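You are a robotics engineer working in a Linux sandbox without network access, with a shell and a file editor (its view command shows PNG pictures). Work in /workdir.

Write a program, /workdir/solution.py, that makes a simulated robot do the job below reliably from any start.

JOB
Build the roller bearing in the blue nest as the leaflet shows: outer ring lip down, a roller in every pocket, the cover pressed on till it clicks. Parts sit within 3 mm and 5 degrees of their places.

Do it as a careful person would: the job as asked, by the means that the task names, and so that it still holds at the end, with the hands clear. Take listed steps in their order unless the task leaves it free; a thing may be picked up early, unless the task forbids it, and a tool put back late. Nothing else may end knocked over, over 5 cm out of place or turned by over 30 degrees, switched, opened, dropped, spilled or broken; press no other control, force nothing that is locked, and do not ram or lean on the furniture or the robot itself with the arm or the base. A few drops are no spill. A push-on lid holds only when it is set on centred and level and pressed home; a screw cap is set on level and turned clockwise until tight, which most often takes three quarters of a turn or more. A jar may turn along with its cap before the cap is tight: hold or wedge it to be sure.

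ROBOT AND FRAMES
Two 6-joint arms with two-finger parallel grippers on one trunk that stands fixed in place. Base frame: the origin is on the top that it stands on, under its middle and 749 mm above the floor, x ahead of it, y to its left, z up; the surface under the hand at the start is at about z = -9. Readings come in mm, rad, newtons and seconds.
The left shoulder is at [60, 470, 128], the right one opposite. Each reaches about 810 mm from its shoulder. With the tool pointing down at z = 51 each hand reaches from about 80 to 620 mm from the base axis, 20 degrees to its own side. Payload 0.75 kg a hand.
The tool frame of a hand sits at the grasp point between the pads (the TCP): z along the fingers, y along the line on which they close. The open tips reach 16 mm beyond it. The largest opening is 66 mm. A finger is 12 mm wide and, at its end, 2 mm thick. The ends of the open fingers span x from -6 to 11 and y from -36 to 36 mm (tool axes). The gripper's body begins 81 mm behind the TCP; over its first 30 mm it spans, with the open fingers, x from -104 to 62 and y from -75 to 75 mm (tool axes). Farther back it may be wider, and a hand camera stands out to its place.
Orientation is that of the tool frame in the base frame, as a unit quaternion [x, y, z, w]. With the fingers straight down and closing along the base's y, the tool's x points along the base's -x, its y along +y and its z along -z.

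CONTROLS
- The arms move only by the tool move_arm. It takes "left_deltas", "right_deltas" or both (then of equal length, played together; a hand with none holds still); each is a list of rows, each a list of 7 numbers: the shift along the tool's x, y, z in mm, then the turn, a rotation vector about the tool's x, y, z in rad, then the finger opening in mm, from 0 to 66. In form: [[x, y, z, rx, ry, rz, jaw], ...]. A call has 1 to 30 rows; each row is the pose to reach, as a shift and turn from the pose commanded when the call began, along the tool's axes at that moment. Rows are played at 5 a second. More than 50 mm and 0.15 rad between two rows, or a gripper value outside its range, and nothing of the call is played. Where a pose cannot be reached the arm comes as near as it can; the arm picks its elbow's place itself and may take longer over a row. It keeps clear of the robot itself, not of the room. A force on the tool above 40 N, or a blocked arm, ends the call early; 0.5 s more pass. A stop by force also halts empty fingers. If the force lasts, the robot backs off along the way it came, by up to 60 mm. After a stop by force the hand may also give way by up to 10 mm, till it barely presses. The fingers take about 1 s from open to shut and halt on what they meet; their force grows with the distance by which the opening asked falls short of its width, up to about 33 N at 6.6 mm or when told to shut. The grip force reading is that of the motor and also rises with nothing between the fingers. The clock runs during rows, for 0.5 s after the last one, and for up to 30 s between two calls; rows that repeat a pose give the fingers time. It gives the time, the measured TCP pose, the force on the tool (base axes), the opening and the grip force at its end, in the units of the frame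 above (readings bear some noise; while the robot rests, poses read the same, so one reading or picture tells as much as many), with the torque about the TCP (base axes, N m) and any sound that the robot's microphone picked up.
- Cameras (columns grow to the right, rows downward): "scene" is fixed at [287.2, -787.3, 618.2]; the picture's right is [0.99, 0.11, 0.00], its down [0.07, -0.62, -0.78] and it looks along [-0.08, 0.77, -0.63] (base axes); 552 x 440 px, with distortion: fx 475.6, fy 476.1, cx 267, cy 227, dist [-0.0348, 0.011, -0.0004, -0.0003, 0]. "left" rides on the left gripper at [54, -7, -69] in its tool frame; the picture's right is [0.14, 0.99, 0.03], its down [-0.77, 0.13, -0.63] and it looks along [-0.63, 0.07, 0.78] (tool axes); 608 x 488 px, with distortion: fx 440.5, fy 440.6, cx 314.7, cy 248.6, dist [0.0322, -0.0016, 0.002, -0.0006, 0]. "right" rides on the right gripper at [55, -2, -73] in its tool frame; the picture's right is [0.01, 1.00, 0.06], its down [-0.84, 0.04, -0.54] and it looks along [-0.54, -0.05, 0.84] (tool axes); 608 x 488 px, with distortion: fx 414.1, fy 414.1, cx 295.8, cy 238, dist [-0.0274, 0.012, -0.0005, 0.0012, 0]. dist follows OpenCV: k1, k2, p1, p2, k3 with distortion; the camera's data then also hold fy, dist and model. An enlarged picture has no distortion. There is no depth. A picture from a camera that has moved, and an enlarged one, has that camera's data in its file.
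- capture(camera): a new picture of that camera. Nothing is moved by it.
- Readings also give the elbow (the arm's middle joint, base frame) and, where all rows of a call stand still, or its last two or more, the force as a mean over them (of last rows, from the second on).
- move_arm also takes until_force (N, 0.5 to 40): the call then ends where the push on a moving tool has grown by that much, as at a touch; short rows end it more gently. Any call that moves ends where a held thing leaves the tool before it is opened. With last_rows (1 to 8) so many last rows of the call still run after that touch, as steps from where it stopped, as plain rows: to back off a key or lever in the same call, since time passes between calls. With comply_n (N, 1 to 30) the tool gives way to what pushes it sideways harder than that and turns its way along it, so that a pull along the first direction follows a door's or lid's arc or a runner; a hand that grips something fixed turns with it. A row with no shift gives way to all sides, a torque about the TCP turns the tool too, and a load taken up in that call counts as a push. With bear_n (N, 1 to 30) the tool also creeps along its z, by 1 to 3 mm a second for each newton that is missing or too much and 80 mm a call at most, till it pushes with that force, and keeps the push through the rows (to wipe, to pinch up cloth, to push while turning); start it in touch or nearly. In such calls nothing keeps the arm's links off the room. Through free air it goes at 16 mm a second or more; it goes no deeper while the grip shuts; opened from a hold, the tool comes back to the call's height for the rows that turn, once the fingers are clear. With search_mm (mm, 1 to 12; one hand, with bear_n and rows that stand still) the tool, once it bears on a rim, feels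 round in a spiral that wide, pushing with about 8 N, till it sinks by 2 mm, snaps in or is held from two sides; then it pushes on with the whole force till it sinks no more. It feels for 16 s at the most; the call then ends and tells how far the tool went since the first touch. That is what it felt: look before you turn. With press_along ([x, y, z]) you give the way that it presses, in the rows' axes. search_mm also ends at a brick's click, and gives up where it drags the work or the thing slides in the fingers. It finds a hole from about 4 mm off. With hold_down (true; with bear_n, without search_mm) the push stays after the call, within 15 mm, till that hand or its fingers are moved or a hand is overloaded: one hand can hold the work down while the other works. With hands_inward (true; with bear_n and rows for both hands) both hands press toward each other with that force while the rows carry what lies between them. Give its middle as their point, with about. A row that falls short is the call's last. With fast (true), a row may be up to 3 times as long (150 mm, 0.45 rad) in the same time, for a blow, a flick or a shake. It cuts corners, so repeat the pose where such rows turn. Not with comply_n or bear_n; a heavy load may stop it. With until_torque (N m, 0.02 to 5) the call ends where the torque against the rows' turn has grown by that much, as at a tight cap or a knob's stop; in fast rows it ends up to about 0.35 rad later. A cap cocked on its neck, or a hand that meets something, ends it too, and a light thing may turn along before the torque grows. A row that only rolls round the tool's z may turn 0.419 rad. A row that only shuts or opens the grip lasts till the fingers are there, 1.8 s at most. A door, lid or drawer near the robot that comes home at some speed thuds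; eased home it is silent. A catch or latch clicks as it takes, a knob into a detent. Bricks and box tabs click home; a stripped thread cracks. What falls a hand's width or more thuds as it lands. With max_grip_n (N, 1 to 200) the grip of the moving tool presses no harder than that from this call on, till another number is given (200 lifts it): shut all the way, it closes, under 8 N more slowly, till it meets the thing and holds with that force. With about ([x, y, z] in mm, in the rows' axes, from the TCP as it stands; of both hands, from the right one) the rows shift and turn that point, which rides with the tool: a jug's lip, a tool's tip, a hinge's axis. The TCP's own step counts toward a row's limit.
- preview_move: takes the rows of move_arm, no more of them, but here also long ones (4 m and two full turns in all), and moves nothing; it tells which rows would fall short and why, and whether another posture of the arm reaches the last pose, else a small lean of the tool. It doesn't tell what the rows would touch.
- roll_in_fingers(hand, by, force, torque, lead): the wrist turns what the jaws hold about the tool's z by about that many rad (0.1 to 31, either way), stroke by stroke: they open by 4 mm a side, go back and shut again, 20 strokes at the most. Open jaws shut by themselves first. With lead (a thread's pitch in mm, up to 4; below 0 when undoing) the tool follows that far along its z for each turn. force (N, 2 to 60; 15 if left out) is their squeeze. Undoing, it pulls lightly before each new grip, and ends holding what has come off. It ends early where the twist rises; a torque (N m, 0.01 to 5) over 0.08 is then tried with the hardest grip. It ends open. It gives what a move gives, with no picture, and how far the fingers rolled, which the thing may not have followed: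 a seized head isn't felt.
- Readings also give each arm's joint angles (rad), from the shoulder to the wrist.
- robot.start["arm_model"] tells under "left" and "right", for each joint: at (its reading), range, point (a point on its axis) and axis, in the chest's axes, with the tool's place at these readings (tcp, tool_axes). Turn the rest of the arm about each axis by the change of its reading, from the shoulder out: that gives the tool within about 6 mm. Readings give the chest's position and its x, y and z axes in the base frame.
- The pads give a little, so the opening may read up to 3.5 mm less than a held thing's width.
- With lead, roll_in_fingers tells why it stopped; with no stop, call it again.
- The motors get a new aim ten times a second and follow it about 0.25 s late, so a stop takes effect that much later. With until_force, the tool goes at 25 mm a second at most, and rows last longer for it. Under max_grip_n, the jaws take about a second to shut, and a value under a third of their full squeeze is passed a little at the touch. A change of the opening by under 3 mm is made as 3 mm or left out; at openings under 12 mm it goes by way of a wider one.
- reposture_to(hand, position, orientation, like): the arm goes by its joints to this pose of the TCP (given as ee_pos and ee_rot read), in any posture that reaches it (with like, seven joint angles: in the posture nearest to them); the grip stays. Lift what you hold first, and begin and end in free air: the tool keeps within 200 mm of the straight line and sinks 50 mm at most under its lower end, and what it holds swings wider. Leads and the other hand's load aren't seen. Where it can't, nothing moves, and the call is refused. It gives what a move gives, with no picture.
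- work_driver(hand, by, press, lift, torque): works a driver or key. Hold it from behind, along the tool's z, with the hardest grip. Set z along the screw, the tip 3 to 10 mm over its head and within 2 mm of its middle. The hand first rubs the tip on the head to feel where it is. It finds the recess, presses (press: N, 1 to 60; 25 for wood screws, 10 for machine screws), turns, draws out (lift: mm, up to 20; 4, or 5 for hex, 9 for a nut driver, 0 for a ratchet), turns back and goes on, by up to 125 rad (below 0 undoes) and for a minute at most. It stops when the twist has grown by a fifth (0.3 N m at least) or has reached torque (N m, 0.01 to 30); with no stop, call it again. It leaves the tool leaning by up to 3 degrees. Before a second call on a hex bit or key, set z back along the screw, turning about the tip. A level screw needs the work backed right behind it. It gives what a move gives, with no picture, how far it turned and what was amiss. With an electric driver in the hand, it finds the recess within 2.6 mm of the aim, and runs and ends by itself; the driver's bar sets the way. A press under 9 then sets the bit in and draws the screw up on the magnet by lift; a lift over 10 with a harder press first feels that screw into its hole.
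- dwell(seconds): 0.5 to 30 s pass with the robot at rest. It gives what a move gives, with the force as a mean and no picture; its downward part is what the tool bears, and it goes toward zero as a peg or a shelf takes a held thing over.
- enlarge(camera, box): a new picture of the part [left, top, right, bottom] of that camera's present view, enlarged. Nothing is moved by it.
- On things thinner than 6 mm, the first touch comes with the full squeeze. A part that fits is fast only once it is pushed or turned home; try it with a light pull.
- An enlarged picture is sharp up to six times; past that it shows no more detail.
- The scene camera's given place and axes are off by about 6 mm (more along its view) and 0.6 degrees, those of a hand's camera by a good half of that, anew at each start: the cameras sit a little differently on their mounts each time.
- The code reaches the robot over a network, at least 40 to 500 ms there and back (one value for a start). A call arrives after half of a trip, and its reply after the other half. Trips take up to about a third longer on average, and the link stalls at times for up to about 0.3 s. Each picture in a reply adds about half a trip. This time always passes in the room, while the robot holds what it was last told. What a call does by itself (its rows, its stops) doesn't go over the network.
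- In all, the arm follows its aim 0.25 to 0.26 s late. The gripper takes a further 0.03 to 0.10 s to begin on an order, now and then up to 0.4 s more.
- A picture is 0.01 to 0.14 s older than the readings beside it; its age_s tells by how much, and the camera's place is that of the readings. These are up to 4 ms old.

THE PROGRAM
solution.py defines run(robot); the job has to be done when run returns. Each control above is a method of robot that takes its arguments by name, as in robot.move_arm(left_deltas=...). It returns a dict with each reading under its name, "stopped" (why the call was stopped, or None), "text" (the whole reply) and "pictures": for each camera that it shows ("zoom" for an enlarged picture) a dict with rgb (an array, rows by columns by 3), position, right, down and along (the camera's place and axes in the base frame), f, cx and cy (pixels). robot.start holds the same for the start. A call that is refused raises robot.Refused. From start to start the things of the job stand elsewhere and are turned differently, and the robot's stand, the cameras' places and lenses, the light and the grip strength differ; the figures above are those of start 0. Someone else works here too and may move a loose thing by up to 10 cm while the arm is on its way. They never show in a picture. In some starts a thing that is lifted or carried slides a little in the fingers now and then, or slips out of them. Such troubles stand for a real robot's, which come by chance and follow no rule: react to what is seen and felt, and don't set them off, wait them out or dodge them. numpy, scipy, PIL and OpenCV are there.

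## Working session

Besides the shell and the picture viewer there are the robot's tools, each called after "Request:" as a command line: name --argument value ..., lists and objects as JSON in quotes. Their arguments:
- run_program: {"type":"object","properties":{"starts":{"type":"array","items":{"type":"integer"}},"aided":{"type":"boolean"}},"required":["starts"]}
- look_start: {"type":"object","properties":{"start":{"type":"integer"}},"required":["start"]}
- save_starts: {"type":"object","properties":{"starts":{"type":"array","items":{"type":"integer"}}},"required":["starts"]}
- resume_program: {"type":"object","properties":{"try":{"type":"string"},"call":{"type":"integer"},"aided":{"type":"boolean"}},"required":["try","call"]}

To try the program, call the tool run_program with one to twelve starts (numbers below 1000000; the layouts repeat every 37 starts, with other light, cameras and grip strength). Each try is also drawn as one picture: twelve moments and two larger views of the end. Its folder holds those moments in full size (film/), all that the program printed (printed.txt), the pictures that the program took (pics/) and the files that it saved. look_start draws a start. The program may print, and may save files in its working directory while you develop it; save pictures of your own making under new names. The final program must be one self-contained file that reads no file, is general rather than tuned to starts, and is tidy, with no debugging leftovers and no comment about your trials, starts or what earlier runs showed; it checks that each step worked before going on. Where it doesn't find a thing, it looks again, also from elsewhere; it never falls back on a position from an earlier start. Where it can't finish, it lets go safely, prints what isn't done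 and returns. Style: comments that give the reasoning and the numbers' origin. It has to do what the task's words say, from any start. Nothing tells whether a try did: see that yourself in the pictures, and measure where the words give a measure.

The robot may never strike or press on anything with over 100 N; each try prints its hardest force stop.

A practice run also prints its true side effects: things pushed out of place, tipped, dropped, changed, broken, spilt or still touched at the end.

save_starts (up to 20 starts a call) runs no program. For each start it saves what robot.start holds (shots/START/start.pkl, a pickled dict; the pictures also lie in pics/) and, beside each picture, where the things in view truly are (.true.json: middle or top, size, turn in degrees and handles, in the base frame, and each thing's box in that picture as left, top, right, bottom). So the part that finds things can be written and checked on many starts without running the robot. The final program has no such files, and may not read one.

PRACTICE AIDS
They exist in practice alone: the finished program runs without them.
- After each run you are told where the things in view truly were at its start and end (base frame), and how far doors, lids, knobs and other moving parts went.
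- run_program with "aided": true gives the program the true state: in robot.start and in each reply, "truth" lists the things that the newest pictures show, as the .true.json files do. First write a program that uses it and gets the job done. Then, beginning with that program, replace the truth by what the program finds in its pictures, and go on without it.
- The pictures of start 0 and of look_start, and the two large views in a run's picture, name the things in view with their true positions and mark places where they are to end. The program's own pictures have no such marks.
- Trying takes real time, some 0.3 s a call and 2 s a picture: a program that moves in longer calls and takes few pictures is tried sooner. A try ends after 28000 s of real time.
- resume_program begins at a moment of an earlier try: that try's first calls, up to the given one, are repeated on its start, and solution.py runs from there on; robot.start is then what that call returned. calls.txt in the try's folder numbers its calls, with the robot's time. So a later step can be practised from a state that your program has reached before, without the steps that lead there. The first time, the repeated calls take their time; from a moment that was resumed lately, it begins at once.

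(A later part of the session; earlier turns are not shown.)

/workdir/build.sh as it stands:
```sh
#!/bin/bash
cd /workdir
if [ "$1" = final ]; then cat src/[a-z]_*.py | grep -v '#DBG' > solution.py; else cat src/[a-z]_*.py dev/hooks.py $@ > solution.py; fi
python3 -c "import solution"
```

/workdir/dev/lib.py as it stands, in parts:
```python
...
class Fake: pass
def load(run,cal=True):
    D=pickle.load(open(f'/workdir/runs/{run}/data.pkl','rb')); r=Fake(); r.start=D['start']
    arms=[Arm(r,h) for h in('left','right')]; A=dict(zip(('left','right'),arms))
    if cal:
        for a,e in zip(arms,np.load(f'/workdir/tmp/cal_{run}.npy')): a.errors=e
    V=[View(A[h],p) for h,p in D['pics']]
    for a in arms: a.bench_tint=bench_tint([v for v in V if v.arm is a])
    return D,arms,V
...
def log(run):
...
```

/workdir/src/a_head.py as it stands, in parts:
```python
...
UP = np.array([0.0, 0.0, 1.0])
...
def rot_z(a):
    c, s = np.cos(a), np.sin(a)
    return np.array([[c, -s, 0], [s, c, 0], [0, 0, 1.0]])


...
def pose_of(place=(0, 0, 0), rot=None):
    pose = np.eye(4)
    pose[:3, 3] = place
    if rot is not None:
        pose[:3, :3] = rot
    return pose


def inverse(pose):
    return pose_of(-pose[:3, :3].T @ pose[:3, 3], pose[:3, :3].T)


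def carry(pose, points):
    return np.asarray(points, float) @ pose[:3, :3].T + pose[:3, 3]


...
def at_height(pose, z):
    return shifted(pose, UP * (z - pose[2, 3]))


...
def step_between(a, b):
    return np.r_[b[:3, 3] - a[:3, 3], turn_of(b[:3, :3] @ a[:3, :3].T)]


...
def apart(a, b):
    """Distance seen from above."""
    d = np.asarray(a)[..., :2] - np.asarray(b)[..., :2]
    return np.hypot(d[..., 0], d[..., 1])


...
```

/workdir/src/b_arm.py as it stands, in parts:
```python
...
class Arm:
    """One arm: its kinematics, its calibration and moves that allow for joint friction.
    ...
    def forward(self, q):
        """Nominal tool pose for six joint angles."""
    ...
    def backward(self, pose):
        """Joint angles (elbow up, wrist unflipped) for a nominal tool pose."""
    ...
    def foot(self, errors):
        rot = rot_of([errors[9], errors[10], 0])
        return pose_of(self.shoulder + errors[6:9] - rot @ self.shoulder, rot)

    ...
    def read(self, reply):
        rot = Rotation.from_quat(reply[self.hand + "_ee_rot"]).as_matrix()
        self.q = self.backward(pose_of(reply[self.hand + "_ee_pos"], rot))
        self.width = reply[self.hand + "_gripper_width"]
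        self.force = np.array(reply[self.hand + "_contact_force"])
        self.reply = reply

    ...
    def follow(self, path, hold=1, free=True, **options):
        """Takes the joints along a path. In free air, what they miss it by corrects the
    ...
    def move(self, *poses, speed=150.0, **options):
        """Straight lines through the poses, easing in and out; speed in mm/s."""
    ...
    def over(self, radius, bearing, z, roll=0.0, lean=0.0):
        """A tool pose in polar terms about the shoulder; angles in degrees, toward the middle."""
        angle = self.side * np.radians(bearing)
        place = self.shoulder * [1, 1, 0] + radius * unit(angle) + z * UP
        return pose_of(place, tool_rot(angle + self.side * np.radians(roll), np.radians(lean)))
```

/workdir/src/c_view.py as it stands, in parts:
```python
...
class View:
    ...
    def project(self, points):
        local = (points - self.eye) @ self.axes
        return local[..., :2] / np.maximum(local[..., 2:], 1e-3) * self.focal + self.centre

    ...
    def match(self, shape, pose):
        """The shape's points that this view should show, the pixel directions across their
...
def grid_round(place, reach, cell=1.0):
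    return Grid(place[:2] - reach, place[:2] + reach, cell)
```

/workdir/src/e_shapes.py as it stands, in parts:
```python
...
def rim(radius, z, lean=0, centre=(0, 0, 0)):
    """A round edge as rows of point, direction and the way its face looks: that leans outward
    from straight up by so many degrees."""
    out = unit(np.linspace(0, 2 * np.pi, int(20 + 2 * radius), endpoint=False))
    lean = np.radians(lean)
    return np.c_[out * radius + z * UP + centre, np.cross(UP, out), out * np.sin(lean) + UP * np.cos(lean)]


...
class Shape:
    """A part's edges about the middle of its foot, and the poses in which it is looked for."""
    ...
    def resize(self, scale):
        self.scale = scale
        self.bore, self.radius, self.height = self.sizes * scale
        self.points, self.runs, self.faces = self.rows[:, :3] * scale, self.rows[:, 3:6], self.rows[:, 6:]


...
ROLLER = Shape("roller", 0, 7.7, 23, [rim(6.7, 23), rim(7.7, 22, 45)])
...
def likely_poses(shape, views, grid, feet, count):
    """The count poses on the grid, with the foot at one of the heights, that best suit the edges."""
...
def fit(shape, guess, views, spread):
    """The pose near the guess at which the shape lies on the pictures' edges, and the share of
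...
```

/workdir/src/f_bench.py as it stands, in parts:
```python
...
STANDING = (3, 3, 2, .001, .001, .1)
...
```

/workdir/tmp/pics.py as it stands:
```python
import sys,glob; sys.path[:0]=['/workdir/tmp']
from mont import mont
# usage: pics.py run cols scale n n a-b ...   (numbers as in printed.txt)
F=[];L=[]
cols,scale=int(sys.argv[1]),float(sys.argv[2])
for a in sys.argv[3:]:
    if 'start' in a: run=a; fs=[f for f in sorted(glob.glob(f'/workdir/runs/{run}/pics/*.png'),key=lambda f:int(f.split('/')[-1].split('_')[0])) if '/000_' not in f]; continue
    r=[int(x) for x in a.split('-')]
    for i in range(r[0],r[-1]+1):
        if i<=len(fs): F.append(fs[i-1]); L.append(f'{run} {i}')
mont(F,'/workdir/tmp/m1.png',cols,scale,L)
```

```bash
cd /workdir && cat > tmp/ih.py <<'E'
import sys; sys.path[:0]=['/workdir/dev']
from lib import *
np.set_printoptions(precision=1)
W=Shape("roller",0,7.7,23,[ROLLER.rows,rim(7.7,1,90),rim(7.7,1,90)])
for run in ('015_start0','015_start22'):
    D=log(run); W.resize(D['scale'])
    for n,d in enumerate(D['views'],1):
        if d['info'] and d['info'][0]=='roller':
            v=D['view'](n); held=d['info'][1]; o=[]
            for sh,sp in ((W,(.3,.3,.3,.005,.005,.005)),(W,(3,.5,3,.01,.1,.01))):
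                R=np.kron(np.eye(2),v.tool[:3,:3])
                p,s=fit(sh,v.tool@held,[v],R@np.diag(np.square(sp))@R.T); o+=[step_between(held,inverse(v.tool)@p)[:5]*[1,1,1,57,57],round(s,2)]
            print(run[4:],n,*o)
E
python3 tmp/ih.py; python3 tmp/pics.py 4 0.55 015_start0 58 59 61 64 74 79 81 84
```

```text
start0 58 [ 0.1  0.2 -0.9  0.   0.3] 0.78 [ 0.5  0.1 -1.6  0.   0.1] 0.79
start0 59 [ 0.3  0.3 -1.2  0.   0.3] 0.83 [ 0.4  0.3 -1.3  0.1  0.2] 0.83
start0 63 [-0.1  0.3 -0.5 -0.1  0.4] 0.78 [ 0.2  0.4 -0.9 -0.2  0.5] 0.79
start0 64 [ 0.   0.3 -0.9  0.2  0.2] 0.88 [ 0.1  0.3 -1.   0.2  0.1] 0.88
start0 68 [0.3 0.2 0.1 0.  0.3] 0.72 [0.3 0.2 0.5 0.1 0.9] 0.73
start0 69 [ 0.5  0.3 -0.6  0.1  0.2] 0.86 [ 0.5  0.3 -0.7  0.1  0.2] 0.85
start0 73 [-0.9  0.2 -0.5  0.1  0.5] 0.78 [-1.1  0.2 -0.1  0.1  0.9] 0.73
start0 74 [-0.4  0.3 -2.9 -0.7 -3.2] 0.65 [ 1.1  0.4 -6.5 -0.4 -5.3] 0.73
start0 78 [-0.4  0.4 -0.3 -0.1  0.5] 0.8 [-0.4  0.4 -0.1 -0.3  1. ] 0.8
start0 79 [ 0.   0.4 -1.8 -0.   0.1] 0.85 [ 0.1  0.4 -2.  -0.   0. ] 0.85
start0 83 [ 0.4  0.2 -0.8 -0.1  0.2] 0.8 [ 0.7  0.2 -1.5 -0.1  0.1] 0.81
start0 84 [ 0.5  0.2 -1.1 -0.   0.1] 0.76 [ 0.5  0.2 -1.2 -0.   0.1] 0.76
start0 88 [-0.2  0.2  0.  -0.1  0.4] 0.85 [-0.4  0.3  0.7 -0.2  0.9] 0.85
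start0 89 [-0.3  0.3 -0.3  0.1  0.2] 0.87 [-0.3  0.3 -0.3  0.1  0.2] 0.87
start0 93 [ 0.5  0.2  0.2 -0.   0.3] 0.8 [ 0.5  0.3  0.7 -0.1  0.9] 0.8
start0 94 [ 0.9  0.3 -0.7  0.   0.3] 0.84 [ 1.   0.3 -0.8  0.   0.3] 0.84
start0 98 [0.3 0.2 0.1 0.  0.3] 0.79 [0.2 0.3 0.5 0.  0.8] 0.81
start0 99 [ 0.5  0.4 -0.5 -0.1  0.3] 0.86 [ 0.5  0.4 -0.5 -0.1  0.3] 0.86
start0 103 [-0.4  0.3 -0.3 -0.1  0.2] 0.81 [-0.4  0.3 -0.2 -0.1  0.3] 0.82
start0 104 [-0.2  0.3 -1.1 -0.1  0.1] 0.88 [-0.1  0.3 -1.2 -0.1  0. ] 0.88
start22 58 [ 0.  -0.3 -0.1 -0.1  0.1] 0.67 [ 0.2 -0.3 -0.2 -0.2  0.3] 0.67
start22 59 [ 0.2 -0.1 -0.4 -0.3  0.3] 0.86 [ 0.2 -0.1 -0.4 -0.3  0.3] 0.86
start22 63 [-0.1 -0.2 -0.3  0.   0.3] 0.81 [-0.6 -0.1  1.   0.   1. ] 0.79
start22 64 [-0.  -0.1 -0.6 -0.   0.2] 0.86 [-0.  -0.1 -0.6 -0.   0.2] 0.86
start22 68 [0.2 0.2 0.1 0.  0.2] 0.68 [ 0.8  0.3 -1.3  0.   0. ] 0.69
start22 69 [ 0.5  0.3 -0.9  0.1  0. ] 0.87 [ 0.6  0.3 -1.1  0.1 -0. ] 0.87
start22 73 [-0.   0.3 -0.1 -0.   0.3] 0.72 [-0.6  0.2  1.3 -0.2  0.7] 0.75
start22 74 [ 0.3  0.3 -1.3 -0.  -0. ] 0.78 [ 0.5  0.4 -1.6 -0.1 -0.1] 0.78
start22 78 [-0.1  0.1 -0.4 -0.   0.8] 0.76 [ 0.2  0.1 -0.4  0.1  1.5] 0.76
start22 79 [ 0.7  0.3 -2.4  0.2  0.6] 0.84 [ 0.9  0.3 -2.7  0.2  0.5] 0.84
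start22 83 [-0.3  0.2 -0.1 -0.3  0.4] 0.78 [-0.3  0.3  0.4 -0.7  1.1] 0.8
start22 84 [ 0.1  0.3 -1.3 -0.4  0.2] 0.81 [ 0.2  0.3 -1.5 -0.4  0.1] 0.81
start22 88 [-0.2  0.1 -0.1  0.   0.4] 0.78 [-0.4  0.   0.5  0.1  1. ] 0.77
start22 89 [ 0.1  0.2 -1.3  0.1  0.1] 0.84 [ 0.2  0.2 -1.5  0.2  0.1] 0.84
start22 93 [-0.6  0.1 -0.5  0.   0.7] 0.74 [-0.6  0.1 -0.1  0.1  1.4] 0.75
start22 94 [-0.   0.3 -2.9  0.5 -2.6] 0.69 [ 1.   0.5 -5.8  0.4 -5. ] 0.72
start22 98 [ 0.3  0.2 -0.2 -0.   0.2] 0.77 [ 0.4  0.2 -0.4 -0.1  0.5] 0.77
start22 99 [ 0.4  0.2 -0.6 -0.   0.5] 0.81 [ 0.5  0.2 -0.7 -0.   0.5] 0.81
start22 103 [ 0.4  0.3 -0.6 -0.1  0.5] 0.78 [ 0.8  0.3 -1.5 -0.2  0.7] 0.78
start22 104 [ 0.6  0.4 -1.4 -0.2  0.4] 0.77 [ 0.7  0.4 -1.5 -0.3  0.4] 0.77
```

View /workdir/tmp/m1.png

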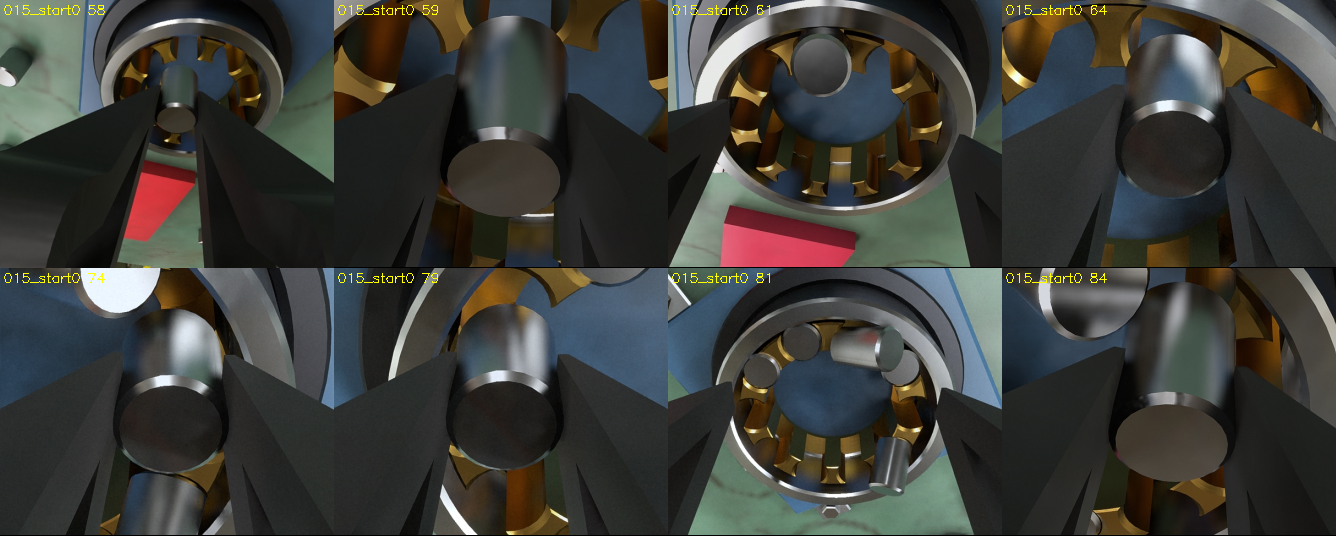

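```bash
cd /workdir && cat > dev/t_dip.py <<'E'


def run(robot):
    rng=np.random.default_rng(0)
    arms=[Arm(robot,h) for h in ('left','right')]
    for a in arms: a.move(a.over(230,10,250))
    L=[]
    def rec(a,rad,mode,goal):
        q0,aim0=a.q,a.aim; a.follow([(a.q+goal)/2,goal],free=False); L.append((a.hand,rad,mode,q0,goal,a.q,a.aim-aim0,a.force))
    for a in arms:
      for rad in (420,530):
        T=a.over(rad,62,130); a.move(a.over(400,50,170)); a.move(T)
        for k in range(5):
            a.move(at_height(T,140),speed=40); a.move(at_height(T,115),speed=30)
            e=np.eye(6)
            rec(a,rad,'elbow',a.q+e[2]*rng.choice([-1,1])*rng.uniform(.002,.006))
            rec(a,rad,'base',a.q+e[0]*rng.choice([-1,1])*rng.uniform(.001,.004))
            rec(a,rad,'dip1',a.q+e[1]*6/rad)
            rec(a,rad,'dip2',a.q+e[1]*6/rad)
            rec(a,rad,'up',a.q-e[1]*6/rad)
            rec(a,rad,'dip3',a.q+e[1]*6/rad)
      a.move(a.over(400,50,170)); a.move(a.over(230,10,250))
    pickle.dump((L,dict(robot.start)),open('data.pkl','wb'))
E
./build.sh dev/t_dip.py
cat > tmp/dip.py <<'E'
import sys; sys.path[:0]=['/workdir/dev']
from lib import *
np.set_printoptions(precision=1)
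R=[]
for f in glob.glob('runs/017_start*/data.pkl'):
    L,st=pickle.load(open(f,'rb')); r=Fake(); r.start=st
    A={h:Arm(r,h) for h in('left','right')}
    for h,rad,mode,q0,goal,q,da,F in L:
        a=A[h]; g=goal.copy(); foot=lambda q:rot_z(-a.side*q0[0])@carry(a.forward(q),[0,0,30])
        g[1]=q[1]; R.append((mode,rad,(q-goal)*1e3,foot(q)-foot(goal),foot(q)-foot(g),da*1e3))
for mode in ('elbow','base','dip1','dip2','up','dip3'):
    for rad in (420,530):
        X=[np.array([r[i] for r in R if r[:2]==(mode,rad)]) for i in (2,3,4,5)]
        print(mode,rad,'dq',X[0].mean(0),X[0].std(0),'foot',X[1].mean(0),X[1].std(0),'arc',X[2].mean(0)[:2],X[2].std(0)[:2])
E
```

```text
(no output)
```

Request:
run_program --starts '[0,1,5,12]'

```text
start 0: the program ran to its end; ended at 255 s after 174 calls; force stops 0; side effects: none; picture: runs/017_start0/film.png
truly, at the start (base frame, mm): 
truly, at the end (base frame, mm):

start 1: the program ran to its end; ended at 288 s after 174 calls; force stops 0; side effects: none; picture: runs/017_start1/film.png
truly, at the start (base frame, mm): 
truly, at the end (base frame, mm):

start 5: the program ran to its end; ended at 296 s after 174 calls; force stops 0; side effects: none; picture: runs/017_start5/film.png
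truly, at the start (base frame, mm): 
truly, at the end (base frame, mm):

start 12: the program ran to its end; ended at 253 s after 174 calls; force stops 0; side effects: none; picture: runs/017_start12/film.png
truly, at the start (base frame, mm): 
truly, at the end (base frame, mm):
```

```bash
cd /workdir && python3 tmp/dip.py
```

```text
elbow 420 dq [-0.2  1.7  0.2  0.4 -1.5  0.2] [1.  2.3 3.3 1.7 2.6 1.8] foot [ 0.2 -0.  -0.8] [0.7 0.3 1. ] arc [ 0.3 -0. ] [0.7 0.3]
elbow 530 dq [-0.1  1.4  1.3 -0.3 -2.6  0.6] [0.8 3.5 5.6 1.  5.5 2.5] foot [ 0.2 -0.  -1.1] [0.6 0.4 1.3] arc [ 0.3 -0. ] [0.6 0.4]
base 420 dq [-0.4  0.8  0.2 -0.2  0.3  0.2] [1.3 1.5 2.  1.  2.3 2.3] foot [-0.2 -0.  -0.4] [0.7 0.7 0.8] arc [-0.1 -0. ] [0.7 0.7]
base 530 dq [ 0.3  0.5 -0.4  0.2  0.5  0.2] [1.6 1.2 2.8 1.2 2.6 2.2] foot [-0.   0.1 -0.1] [0.5 0.8 0.7] arc [-0.   0.1] [0.5 0.8]
dip1 420 dq [ 0.1  0.5  1.3  0.1 -1.9 -0.2] [1.4 2.7 3.4 1.2 3.4 2.5] foot [ 0.  -0.1 -0.6] [0.7 0.5 1. ] arc [ 0.  -0.1] [0.7 0.5]
dip1 530 dq [-0.1  2.2  1.6 -0.2 -2.9 -0.2] [1.2 4.  4.1 1.4 4.4 2.2] foot [ 0.1  0.  -1.7] [0.8 0.6 2. ] arc [0.3 0. ] [0.8 0.6]
dip2 420 dq [ 0.2  0.9  0.1 -0.5 -0.2  0.7] [0.5 3.3 2.  1.  2.7 2.6] foot [-0.   0.  -0.4] [0.5 0.2 1.2] arc [0. 0.] [0.5 0.2]
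dip2 530 dq [-0.1  2.8 -0.1  0.1  0.6 -0.1] [0.8 3.9 3.6 1.5 3.5 1.5] foot [-0.3  0.  -1.4] [0.6 0.4 1.8] arc [-0.1  0. ] [0.6 0.4]
up 420 dq [-0.3 -1.2 -0.1  0.8  1.7 -0.2] [1.4 2.5 1.5 1.8 2.2 2.7] foot [-0.3 -0.2  0.6] [0.5 0.5 1. ] arc [-0.3 -0.2] [0.5 0.5]
up 530 dq [-0.   0.1 -2.4 -0.2  2.5 -0.2] [0.8 4.9 5.3 1.6 4.  1.5] foot [-0.  -0.   0.7] [0.9 0.4 2.5] arc [ 0. -0.] [0.9 0.4]
dip3 420 dq [ 0.3  0.6  0.7 -0.4 -1.8  0.3] [0.9 3.  1.5 1.5 2.5 2.2] foot [ 0.2  0.  -0.5] [0.6 0.3 1.3] arc [0.2 0. ] [0.5 0.3]
dip3 530 dq [ 0.   2.4  1.6  0.2 -3.   0. ] [0.7 5.4 6.1 1.6 5.5 2.2] foot [ 0.1  0.  -1.7] [0.9 0.3 2.3] arc [0.3 0. ] [0.9 0.3]
```

```bash
cd /workdir && cat > tmp/dip2.py <<'E'
import sys; sys.path[:0]=['/workdir/dev']
from lib import *
np.set_printoptions(precision=1,formatter={'float':lambda x:'%5.1f'%x})
L,st=pickle.load(open('runs/017_start0/data.pkl','rb')); r=Fake(); r.start=st
a=Arm(r,'left')
for h,rad,mode,q0,goal,q,da,F in [l for l in L if l[:2]==('left',530)][:24]:
    R=rot_z(-a.side*q0[0]); 
    print('%5s'%mode,'aim',da[:3]*1e3,'dq',(q-q0)*1e3,'tcp',R@(a.forward(q)[:3,3]-a.forward(q0)[:3,3]),'F',R@F)
E
python3 tmp/dip2.py
```

```text
elbow aim [  0.0   0.0   2.5] dq [  0.0   0.0   0.0   0.0   0.0   0.0] tcp [  0.0   0.0   0.0] F [  1.7   0.8   3.9]
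 base aim [ -4.5   0.0   0.0] dq [ -1.8  -2.5   6.0   1.7  -4.6  -0.2] tcp [ -0.3   0.6  -0.5] F [  0.8  -0.3   4.3]
 dip1 aim [  0.0  11.5   0.0] dq [ -1.6   9.8   9.1  -0.8  -4.5  -3.3] tcp [ -1.3   1.0  -7.9] F [  5.1   0.1   4.2]
 dip2 aim [  0.0   9.7   0.0] dq [  0.7  14.0  -2.2  -1.5   5.4  -0.3] tcp [ -0.9  -0.1  -6.7] F [-13.9  -0.9  -2.1]
   up aim [  0.0 -43.1   0.0] dq [ -0.3  -9.3  -1.3  -1.3   4.3   0.8] tcp [ -0.3   0.4   5.3] F [  1.1   0.2  -6.1]
 dip3 aim [  0.0  47.8   0.0] dq [ -1.5   7.7   6.9   2.7 -14.0  -4.4] tcp [  1.0   0.2  -6.2] F [  2.7   0.0   5.0]
elbow aim [  0.0   0.0 -14.7] dq [ -0.3   0.9  -1.6   1.4  -4.8  -0.3] tcp [  1.3  -0.1   0.0] F [-12.8   0.2  -2.8]
 base aim [ -4.2   0.0   0.0] dq [  0.0   0.0   0.0   0.0   0.0   0.0] tcp [  0.0   0.0   0.0] F [ -1.2  -0.2   0.5]
 dip1 aim [  0.0  13.5   0.0] dq [ -0.3   8.0   1.2   1.0  -7.5  -3.1] tcp [  1.1  -0.0  -4.6] F [ -8.4  -1.3   1.0]
 dip2 aim [  0.0   7.9   0.0] dq [ -0.1   9.3   0.4  -1.0   0.2  -0.1] tcp [ -0.3   0.3  -5.1] F [-11.2  -0.5  -1.2]
   up aim [  0.0 -47.7   0.0] dq [  0.4 -13.1 -13.4   0.3   7.6   0.4] tcp [  1.6  -0.3  11.0] F [ 15.1  -0.3  -1.1]
 dip3 aim [  0.0  44.0   0.0] dq [ -0.5  14.3  -0.1   0.4   2.0  -2.2] tcp [ -0.6   0.2  -7.6] F [ -3.3   0.8   2.4]
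elbow aim [  0.0   0.0 -11.3] dq [ -0.6   9.0 -13.3   1.0   6.0  -3.4] tcp [  1.5   0.1  -0.8] F [  1.2  -0.7   2.4]
 base aim [ -3.1   0.0   0.0] dq [ -2.3   1.5  -2.0   0.0   0.5   0.5] tcp [  0.3   1.2  -0.2] F [ -5.9  -0.0  -0.2]
 dip1 aim [  0.0  22.6   0.0] dq [ -2.3  14.6   4.4  -0.0  -7.3  -2.3] tcp [  0.2   1.2  -9.1] F [ -3.7  -0.1   1.8]
 dip2 aim [  0.0  14.5   0.0] dq [ -0.0  17.9  -1.3  -1.1   5.1   1.8] tcp [ -1.2   0.2  -9.1] F [-10.5  -0.3  -0.5]
   up aim [  0.0 -39.5   0.0] dq [ -0.6  -8.5   1.2  -0.4   2.9  -3.4] tcp [ -0.6   0.4   4.2] F [  6.5  -0.1  -4.8]
 dip3 aim [  0.0  48.8   0.0] dq [  0.1  21.2  -6.2   0.7   5.6   5.6] tcp [ -0.5  -0.2  -9.4] F [-19.2  -0.1  -2.9]
elbow aim [  0.0   0.0  -8.5] dq [  0.6   0.7  -5.9   1.7   4.2   0.6] tcp [  0.4  -0.7   1.4] F [  4.5   0.6  -4.0]
 base aim [  3.9   0.0   0.0] dq [  4.1   0.6  -4.8  -1.0   2.4   1.4] tcp [  0.5  -2.0   1.1] F [ -0.4   0.7  -4.7]
 dip1 aim [  0.0  43.0   0.0] dq [ -0.8  23.4  -6.9   1.4   1.4  -0.8] tcp [  0.9   0.1 -10.3] F [-18.9   0.8  -3.3]
 dip2 aim [  0.0  23.3   0.0] dq [  0.8  18.4  -5.3  -1.3   4.0   0.9] tcp [ -0.1  -0.2  -8.2] F [ -2.5  -0.8   1.9]
   up aim [  0.0 -38.8   0.0] dq [  0.2 -11.3   9.0  -0.1  -9.4  -1.5] tcp [  0.2  -0.1   3.3] F [ 22.2  -0.3   0.6]
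 dip3 aim [  0.0  45.9   0.0] dq [ -0.8  17.7  -2.9   1.4   3.0  -0.9] tcp [ -0.5   0.1  -8.5] F [ -6.9  -0.3   0.6]
```

```bash
cd /workdir && cat > tmp/wr3.py <<'E'
import sys; sys.path[:0]=['/workdir/dev']
from lib import *
np.set_printoptions(precision=2)
D={s:pickle.load(open(f'runs/016_start{s}/data.pkl','rb')) for s in (0,1,5,12)}
for qm in (1e-6,.5,1,2):
    E=[];P=[]
    for s,(L,st) in D.items():
        r=Fake(); r.start=st
        for h in('left','right'):
            a=Arm(r,h)
            for rad in (380,530):
                X=[l for l in L if l[:2]==(h,rad) and l[2] in('step','ramp','dither')]
                C=a.forward(X[0][3]); e=[]; pe=[]
                for p,l in zip(X,X[1:]):
                    d=a.forward(l[3])[:3,3]-a.forward(p[3])[:3,3]
                    C=pose_of(C[:3,3]+np.round(d/qm)*qm,a.forward(l[3])[:3,:3])
                    e.append(l[4]-a.backward(C)); pe.append(step_between(C,a.forward(l[4])))
                e=np.array(e); E.append(e-e.mean(0)); P.append(np.diff(pe,axis=0))
    print(qm,np.concatenate(E).std(0)*1e3,np.concatenate(P).std(0)*[1,1,1,1e3,1e3,1e3])
E
python3 tmp/wr3.py
cat > dev/t_noise.py <<'E'


def run(robot):
    arms=[Arm(robot,h) for h in ('left','right')]
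    for a in arms: a.move(a.over(230,10,250))
    a=arms[0]; L=[]
    a.move(a.over(400,50,170)); a.move(a.over(530,62,130))
    def go(tag,rows):
        r=robot.move_arm(left_deltas=[list(map(float,x))+[66.] for x in rows]); L.append((tag,rows[-1],{k:v for k,v in r.items() if k.startswith('left') or k=='text'}))
    Z=[0]*6
    for i in range(6): go('zero',[Z,Z,Z])
    for i in range(14): go('x.3',[[.3,0,0,0,0,0]]*3)
    for i in range(14): go('ry.001',[[0,0,0,0,.001,0]]*3)
    for i in range(10): go('loop',[[0,0,-10,0,0,0],[5,0,-10,0,0,0],[5,0,0,0,0,0],Z,Z,Z])
    for i in range(10): go('go',[[5,0,-10,0,0,0]]*3); go('back',[[-5,0,10,0,0,0]]*3)
    pickle.dump((L,dict(robot.start)),open('data.pkl','wb'))
E
./build.sh dev/t_noise.py
```

```text
1e-06 [0.8  1.58 3.   3.07 3.98 1.7 ] [0.84 0.93 0.71 4.91 4.33 1.83]
0.5 [0.95 2.22 3.94 3.07 4.06 1.81] [0.86 0.93 0.71 4.91 4.33 1.83]
1 [2.16 3.24 5.82 3.07 4.43 2.8 ] [0.88 0.98 0.71 4.91 4.33 1.83]
2 [3.4  4.79 8.1  3.08 4.85 3.61] [0.94 1.05 0.71 4.91 4.33 1.83]
```

Request:
run_program --starts '[0]'

```text
start 0: the program ran to its end; ended at 97 s after 68 calls; force stops 0; side effects: none; picture: runs/018_start0/film.png
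truly, at the start (base frame, mm): 
truly, at the end (base frame, mm):
```

```bash
cd /workdir && cat > tmp/no.py <<'E'
import sys; sys.path[:0]=['/workdir/dev']
from lib import *
np.set_printoptions(precision=1,formatter={'float':lambda x:'%.1f'%x})
L,st=pickle.load(open('runs/018_start0/data.pkl','rb')); r=Fake(); r.start=st
a=Arm(r,'left'); a.read(L[0][2]); P0=a.forward(a.q); j0=np.array(L[0][2]['left_joint angles'])
for tag,row,rep in L:
    if tag=='go': continue
    a.read(rep); d=inverse(P0)@a.forward(a.q)
    print(tag,d[:3,3],np.delete((rep['left_joint angles']-j0)*1e3,2).round().astype(int),P0[:3,:3].T@rep.get('left_mean force',a.force))
E
python3 tmp/no.py
```

```text
zero [0.0 0.0 0.0] [0 0 0 0 0 0] [19.2 0.2 4.4]
zero [0.0 0.0 0.0] [0 0 0 0 0 0] [19.0 -0.0 4.6]
zero [0.0 0.0 0.0] [0 0 0 0 0 0] [19.2 0.0 4.6]
zero [0.0 0.0 0.0] [0 0 0 0 0 0] [19.0 0.2 4.7]
zero [0.0 0.0 0.0] [0 0 0 0 0 0] [19.2 0.0 4.7]
zero [0.0 0.0 0.0] [0 0 0 0 0 0] [19.1 0.0 4.8]
x.3 [0.0 0.0 0.0] [0 0 0 0 0 0] [18.9 0.2 4.5]
x.3 [0.0 0.0 0.0] [0 0 0 0 0 0] [15.5 0.1 3.4]
x.3 [0.1 -0.5 -0.0] [ 1 -2  0  0  0  0] [10.5 0.1 1.8]
x.3 [-0.0 -0.6 -0.0] [ 1 -2  0  0  0  0] [10.1 0.2 1.5]
x.3 [-0.0 -0.6 -0.0] [ 1 -2  0  0 -2  0] [1.3 0.5 -0.8]
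x.3 [-0.0 -0.6 -0.0] [ 1 -2  0  0 -2  0] [0.4 0.1 -0.6]
x.3 [-0.0 -0.6 -0.0] [ 1 -2  0  0 -2  0] [0.6 0.2 -0.6]
x.3 [0.8 -1.5 1.4] [ 1 -2  5  0 -3  2] [-11.4 0.2 -4.1]
x.3 [0.8 -1.5 1.4] [ 1 -2  5  0 -3  2] [-12.1 0.4 -4.1]
x.3 [0.6 -1.7 3.3] [ 1 -2 12  0 -9  2] [-12.3 0.5 -4.1]
x.3 [0.6 -1.7 3.3] [ 1 -2 12  0 -9  2] [-12.3 -0.1 -4.1]
x.3 [0.6 -1.7 3.3] [ 1 -2 12  0 -9  2] [-12.7 0.1 -4.3]
x.3 [1.8 -1.5 6.1] [  1  -2  21   0 -12   2] [-13.4 0.5 -2.3]
x.3 [1.8 -1.5 6.1] [  1  -2  21   0 -12   2] [-11.3 0.2 -1.1]
ry.001 [1.8 -1.5 6.1] [  1  -2  21   0 -12   2] [-0.6 0.1 2.7]
ry.001 [1.8 -1.5 6.1] [  1  -2  21   0 -12   2] [0.3 0.2 2.6]
ry.001 [1.8 -1.5 6.1] [  1  -2  21   0 -12   2] [0.9 0.2 2.4]
ry.001 [1.8 -1.5 6.1] [  1  -2  21   0 -12   2] [-9.7 0.1 -0.9]
ry.001 [1.8 -1.5 6.1] [  1  -2  21   0 -12   2] [-12.1 0.0 -1.1]
ry.001 [1.8 -1.5 6.1] [  1  -2  21   0 -12   2] [-12.4 0.3 -1.3]
ry.001 [1.8 -1.5 6.1] [  1  -2  21   0 -12   2] [-12.4 -0.0 -1.7]
ry.001 [1.8 -1.5 6.1] [  1  -2  21   0 -12   2] [-12.4 0.2 -1.1]
ry.001 [4.1 -1.6 4.7] [ 3 -2 16  0  4  2] [8.8 -0.2 4.5]
ry.001 [4.1 -1.6 4.7] [ 3 -2 16  0  4  2] [11.8 0.0 5.2]
ry.001 [4.0 -1.6 4.7] [ 3 -2 16  0  4  2] [12.2 -0.0 4.8]
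ry.001 [4.1 -1.6 4.7] [ 3 -2 16  0  4  2] [6.5 0.1 2.9]
ry.001 [4.1 -1.6 4.7] [ 3 -2 16  0  4  2] [-0.8 0.3 0.7]
ry.001 [4.1 -1.6 4.7] [ 3 -2 16  0  4  2] [5.1 0.1 2.4]
loop [4.2 -1.4 3.8] [ 3 -3 18  0  4  4] [10.7 0.3 4.6]
loop [3.5 -1.7 2.9] [ 3 -3 14  0  4  4] [12.8 0.3 4.4]
loop [4.8 -1.8 4.8] [ 3 -5 23  0  2  4] [8.4 -0.0 4.2]
loop [5.3 -2.5 4.2] [ 5 -7 26  0 -2  5] [10.1 0.4 4.3]
loop [3.3 -2.3 0.3] [ 5 -7 12  0  4  5] [15.6 0.2 4.3]
loop [5.1 -2.4 5.1] [ 5 -7 30  0 -5  5] [8.8 0.2 4.1]
loop [4.3 -2.5 2.2] [ 5 -7 18  0  2  5] [12.6 0.1 4.3]
loop [4.1 -2.5 2.2] [ 5 -7 19  0  2  5] [12.5 0.1 4.0]
loop [5.2 -2.4 3.4] [ 5 -9 26  0  0  5] [10.5 -0.1 4.7]
loop [4.2 -2.6 1.9] [ 5 -9 21  0 -2  4] [14.0 0.1 3.9]
back [4.4 -2.6 -1.0] [ 5 -7  7  0 14  4] [16.2 -0.1 2.9]
back [3.7 -2.2 -0.4] [ 5 -7 11  0  7  4] [2.8 0.1 -0.7]
back [3.4 -2.3 -0.3] [ 5 -7  9  0  7  4] [-0.3 -0.0 -1.3]
back [4.3 -2.4 2.3] [ 5 -7 19  0  0  4] [-3.8 -0.2 -1.8]
back [5.8 -2.7 1.3] [  5 -12  25   0   4   4] [2.0 -0.3 -0.1]
back [5.2 -2.6 -0.5] [  5 -12  19   0   5   4] [13.1 -0.1 2.7]
back [4.7 -2.5 -0.5] [ 5 -9 12  0 10  4] [16.5 0.1 2.8]
back [5.1 -2.4 2.0] [ 5 -9 21  0  5  4] [8.0 0.3 1.4]
back [5.2 -2.3 0.7] [ 5 -9 18  0  9  4] [11.9 0.1 2.5]
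back [4.4 -2.4 0.1] [ 5 -7 11  0 10  4] [15.6 -0.3 3.2]
```

```bash
cd /workdir && cut -c1-200 runs/015_start4/printed.txt | head -22; cat > tmp/m4.py <<'E'
import sys; sys.path[:0]=['/workdir/dev']
from lib import *
D=log('015_start4'); V=[D['view'](n) for n in range(1,47)]
print(D['nest'][:3,3], D['arms'][0].limits)
g=grid_round(np.array([392,-418.]),40)
T=[]
for p in likely_poses(ROLLER,V,g,[0,4,8,12,16],3):
    q,s=fit(ROLLER,p,V,STANDING); print(p[:3,3],q[:3,3],s)
p=likely_poses(ROLLER,V,g,[0],1)[0]; q,s=fit(ROLLER,p,V,STANDING); print('foot0',p[:3,3],q[:3,3],s)
for i,v in enumerate(V):
    m=v.match(ROLLER,q)[2]
    if len(m)>10 and apart(q[:3,3],v.eye)<1.3*v.eye[2]:
        c=v.project(q[:3,3]+18*UP); print(i,len(m),(abs(m)<1).mean().round(2),end=' | ')
        T.append(cv2.resize(cv2.getRectSubPix(v.rgb,(60,60),tuple(map(float,c))),None,fx=3,fy=3))
cv2.imwrite('tmp/m1.png',np.hstack(T[:8])[...,::-1])
E
python3 tmp/m4.py
```

```text
 46 found outer ring [203.8 105.3 -0.2] 0.64
 46 found cover [521.1 153.4 11.5] 0.79
 46 found cage [117.7 264.9 0.5] 0.60
 46 found inner ring [362.1 50.0 -0.0] 0.75
 46 found roller [175.5 -327.7 0.8] 0.67
 46 found roller [373.2 -24.8 0.2] 0.65
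 46 found roller [369.4 -170.4 0.2] 0.64
 46 found roller [24.9 -184.2 0.4] 0.62
 46 found roller [168.9 -1.2 0.1] 0.62
 46 found roller [117.1 -127.0 -0.1] 0.61
 46 found roller [144.2 -364.5 1.3] 0.60
 46 found roller [383.9 -339.8 -0.4] 0.60
 46 found roller [394.7 -300.6 -0.1] 0.55
 46 found lying roller [344.9 581.8 7.7] 0.37
 46 outer ring [203.8 105.3 -0.2] right 5.17 lean 0.00 roll [-84.00 -1.00]
 47   see outer ring [-0.5 -0.2 0.0] 0.94
 47   at grip True [0.2 -0.3 0.9 0.4 -0.1 0.4]
 47   shut 7.20 7.44 29.80 [0.1 -0.3 1.9 0.4 -0.1 0.4]
 47   lifted 7.20 [-0.4 -2.2 -14.7 -1.4 0.2 -0.0]
 47    ! right stopped in row 3 (right hand): the force on the tool passed its limit at 40 N (the readings are from after the stop); the commanded pose is now the measured one
Traceback (most recent call last):
  File "solution.py", line 1108, in run
[267.29 -70.01  11.95] [[-3.05  3.05]
 [-1.82  1.22]
 [ 0.03  3.11]
 [-3.05  3.05]
 [-1.83  2.2 ]
 [-3.05  3.05]]
[ 387. -419.    0.] [ 387.05 -419.06   -1.05] 0.4384858044164038
[ 423. -433.    0.] [ 423.22 -433.32   -1.72] 0.21038961038961038
[ 425. -447.    0.] [ 423.63 -446.93    0.75] 0.11912225705329153
foot0 [ 387. -419.    0.] [ 387.05 -419.06   -1.05] 0.4384858044164038
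23 35 0.37 | 24 68 0.41 | 31 68 0.46 | 32 68 0.47 | 33 68 0.6 | 
```

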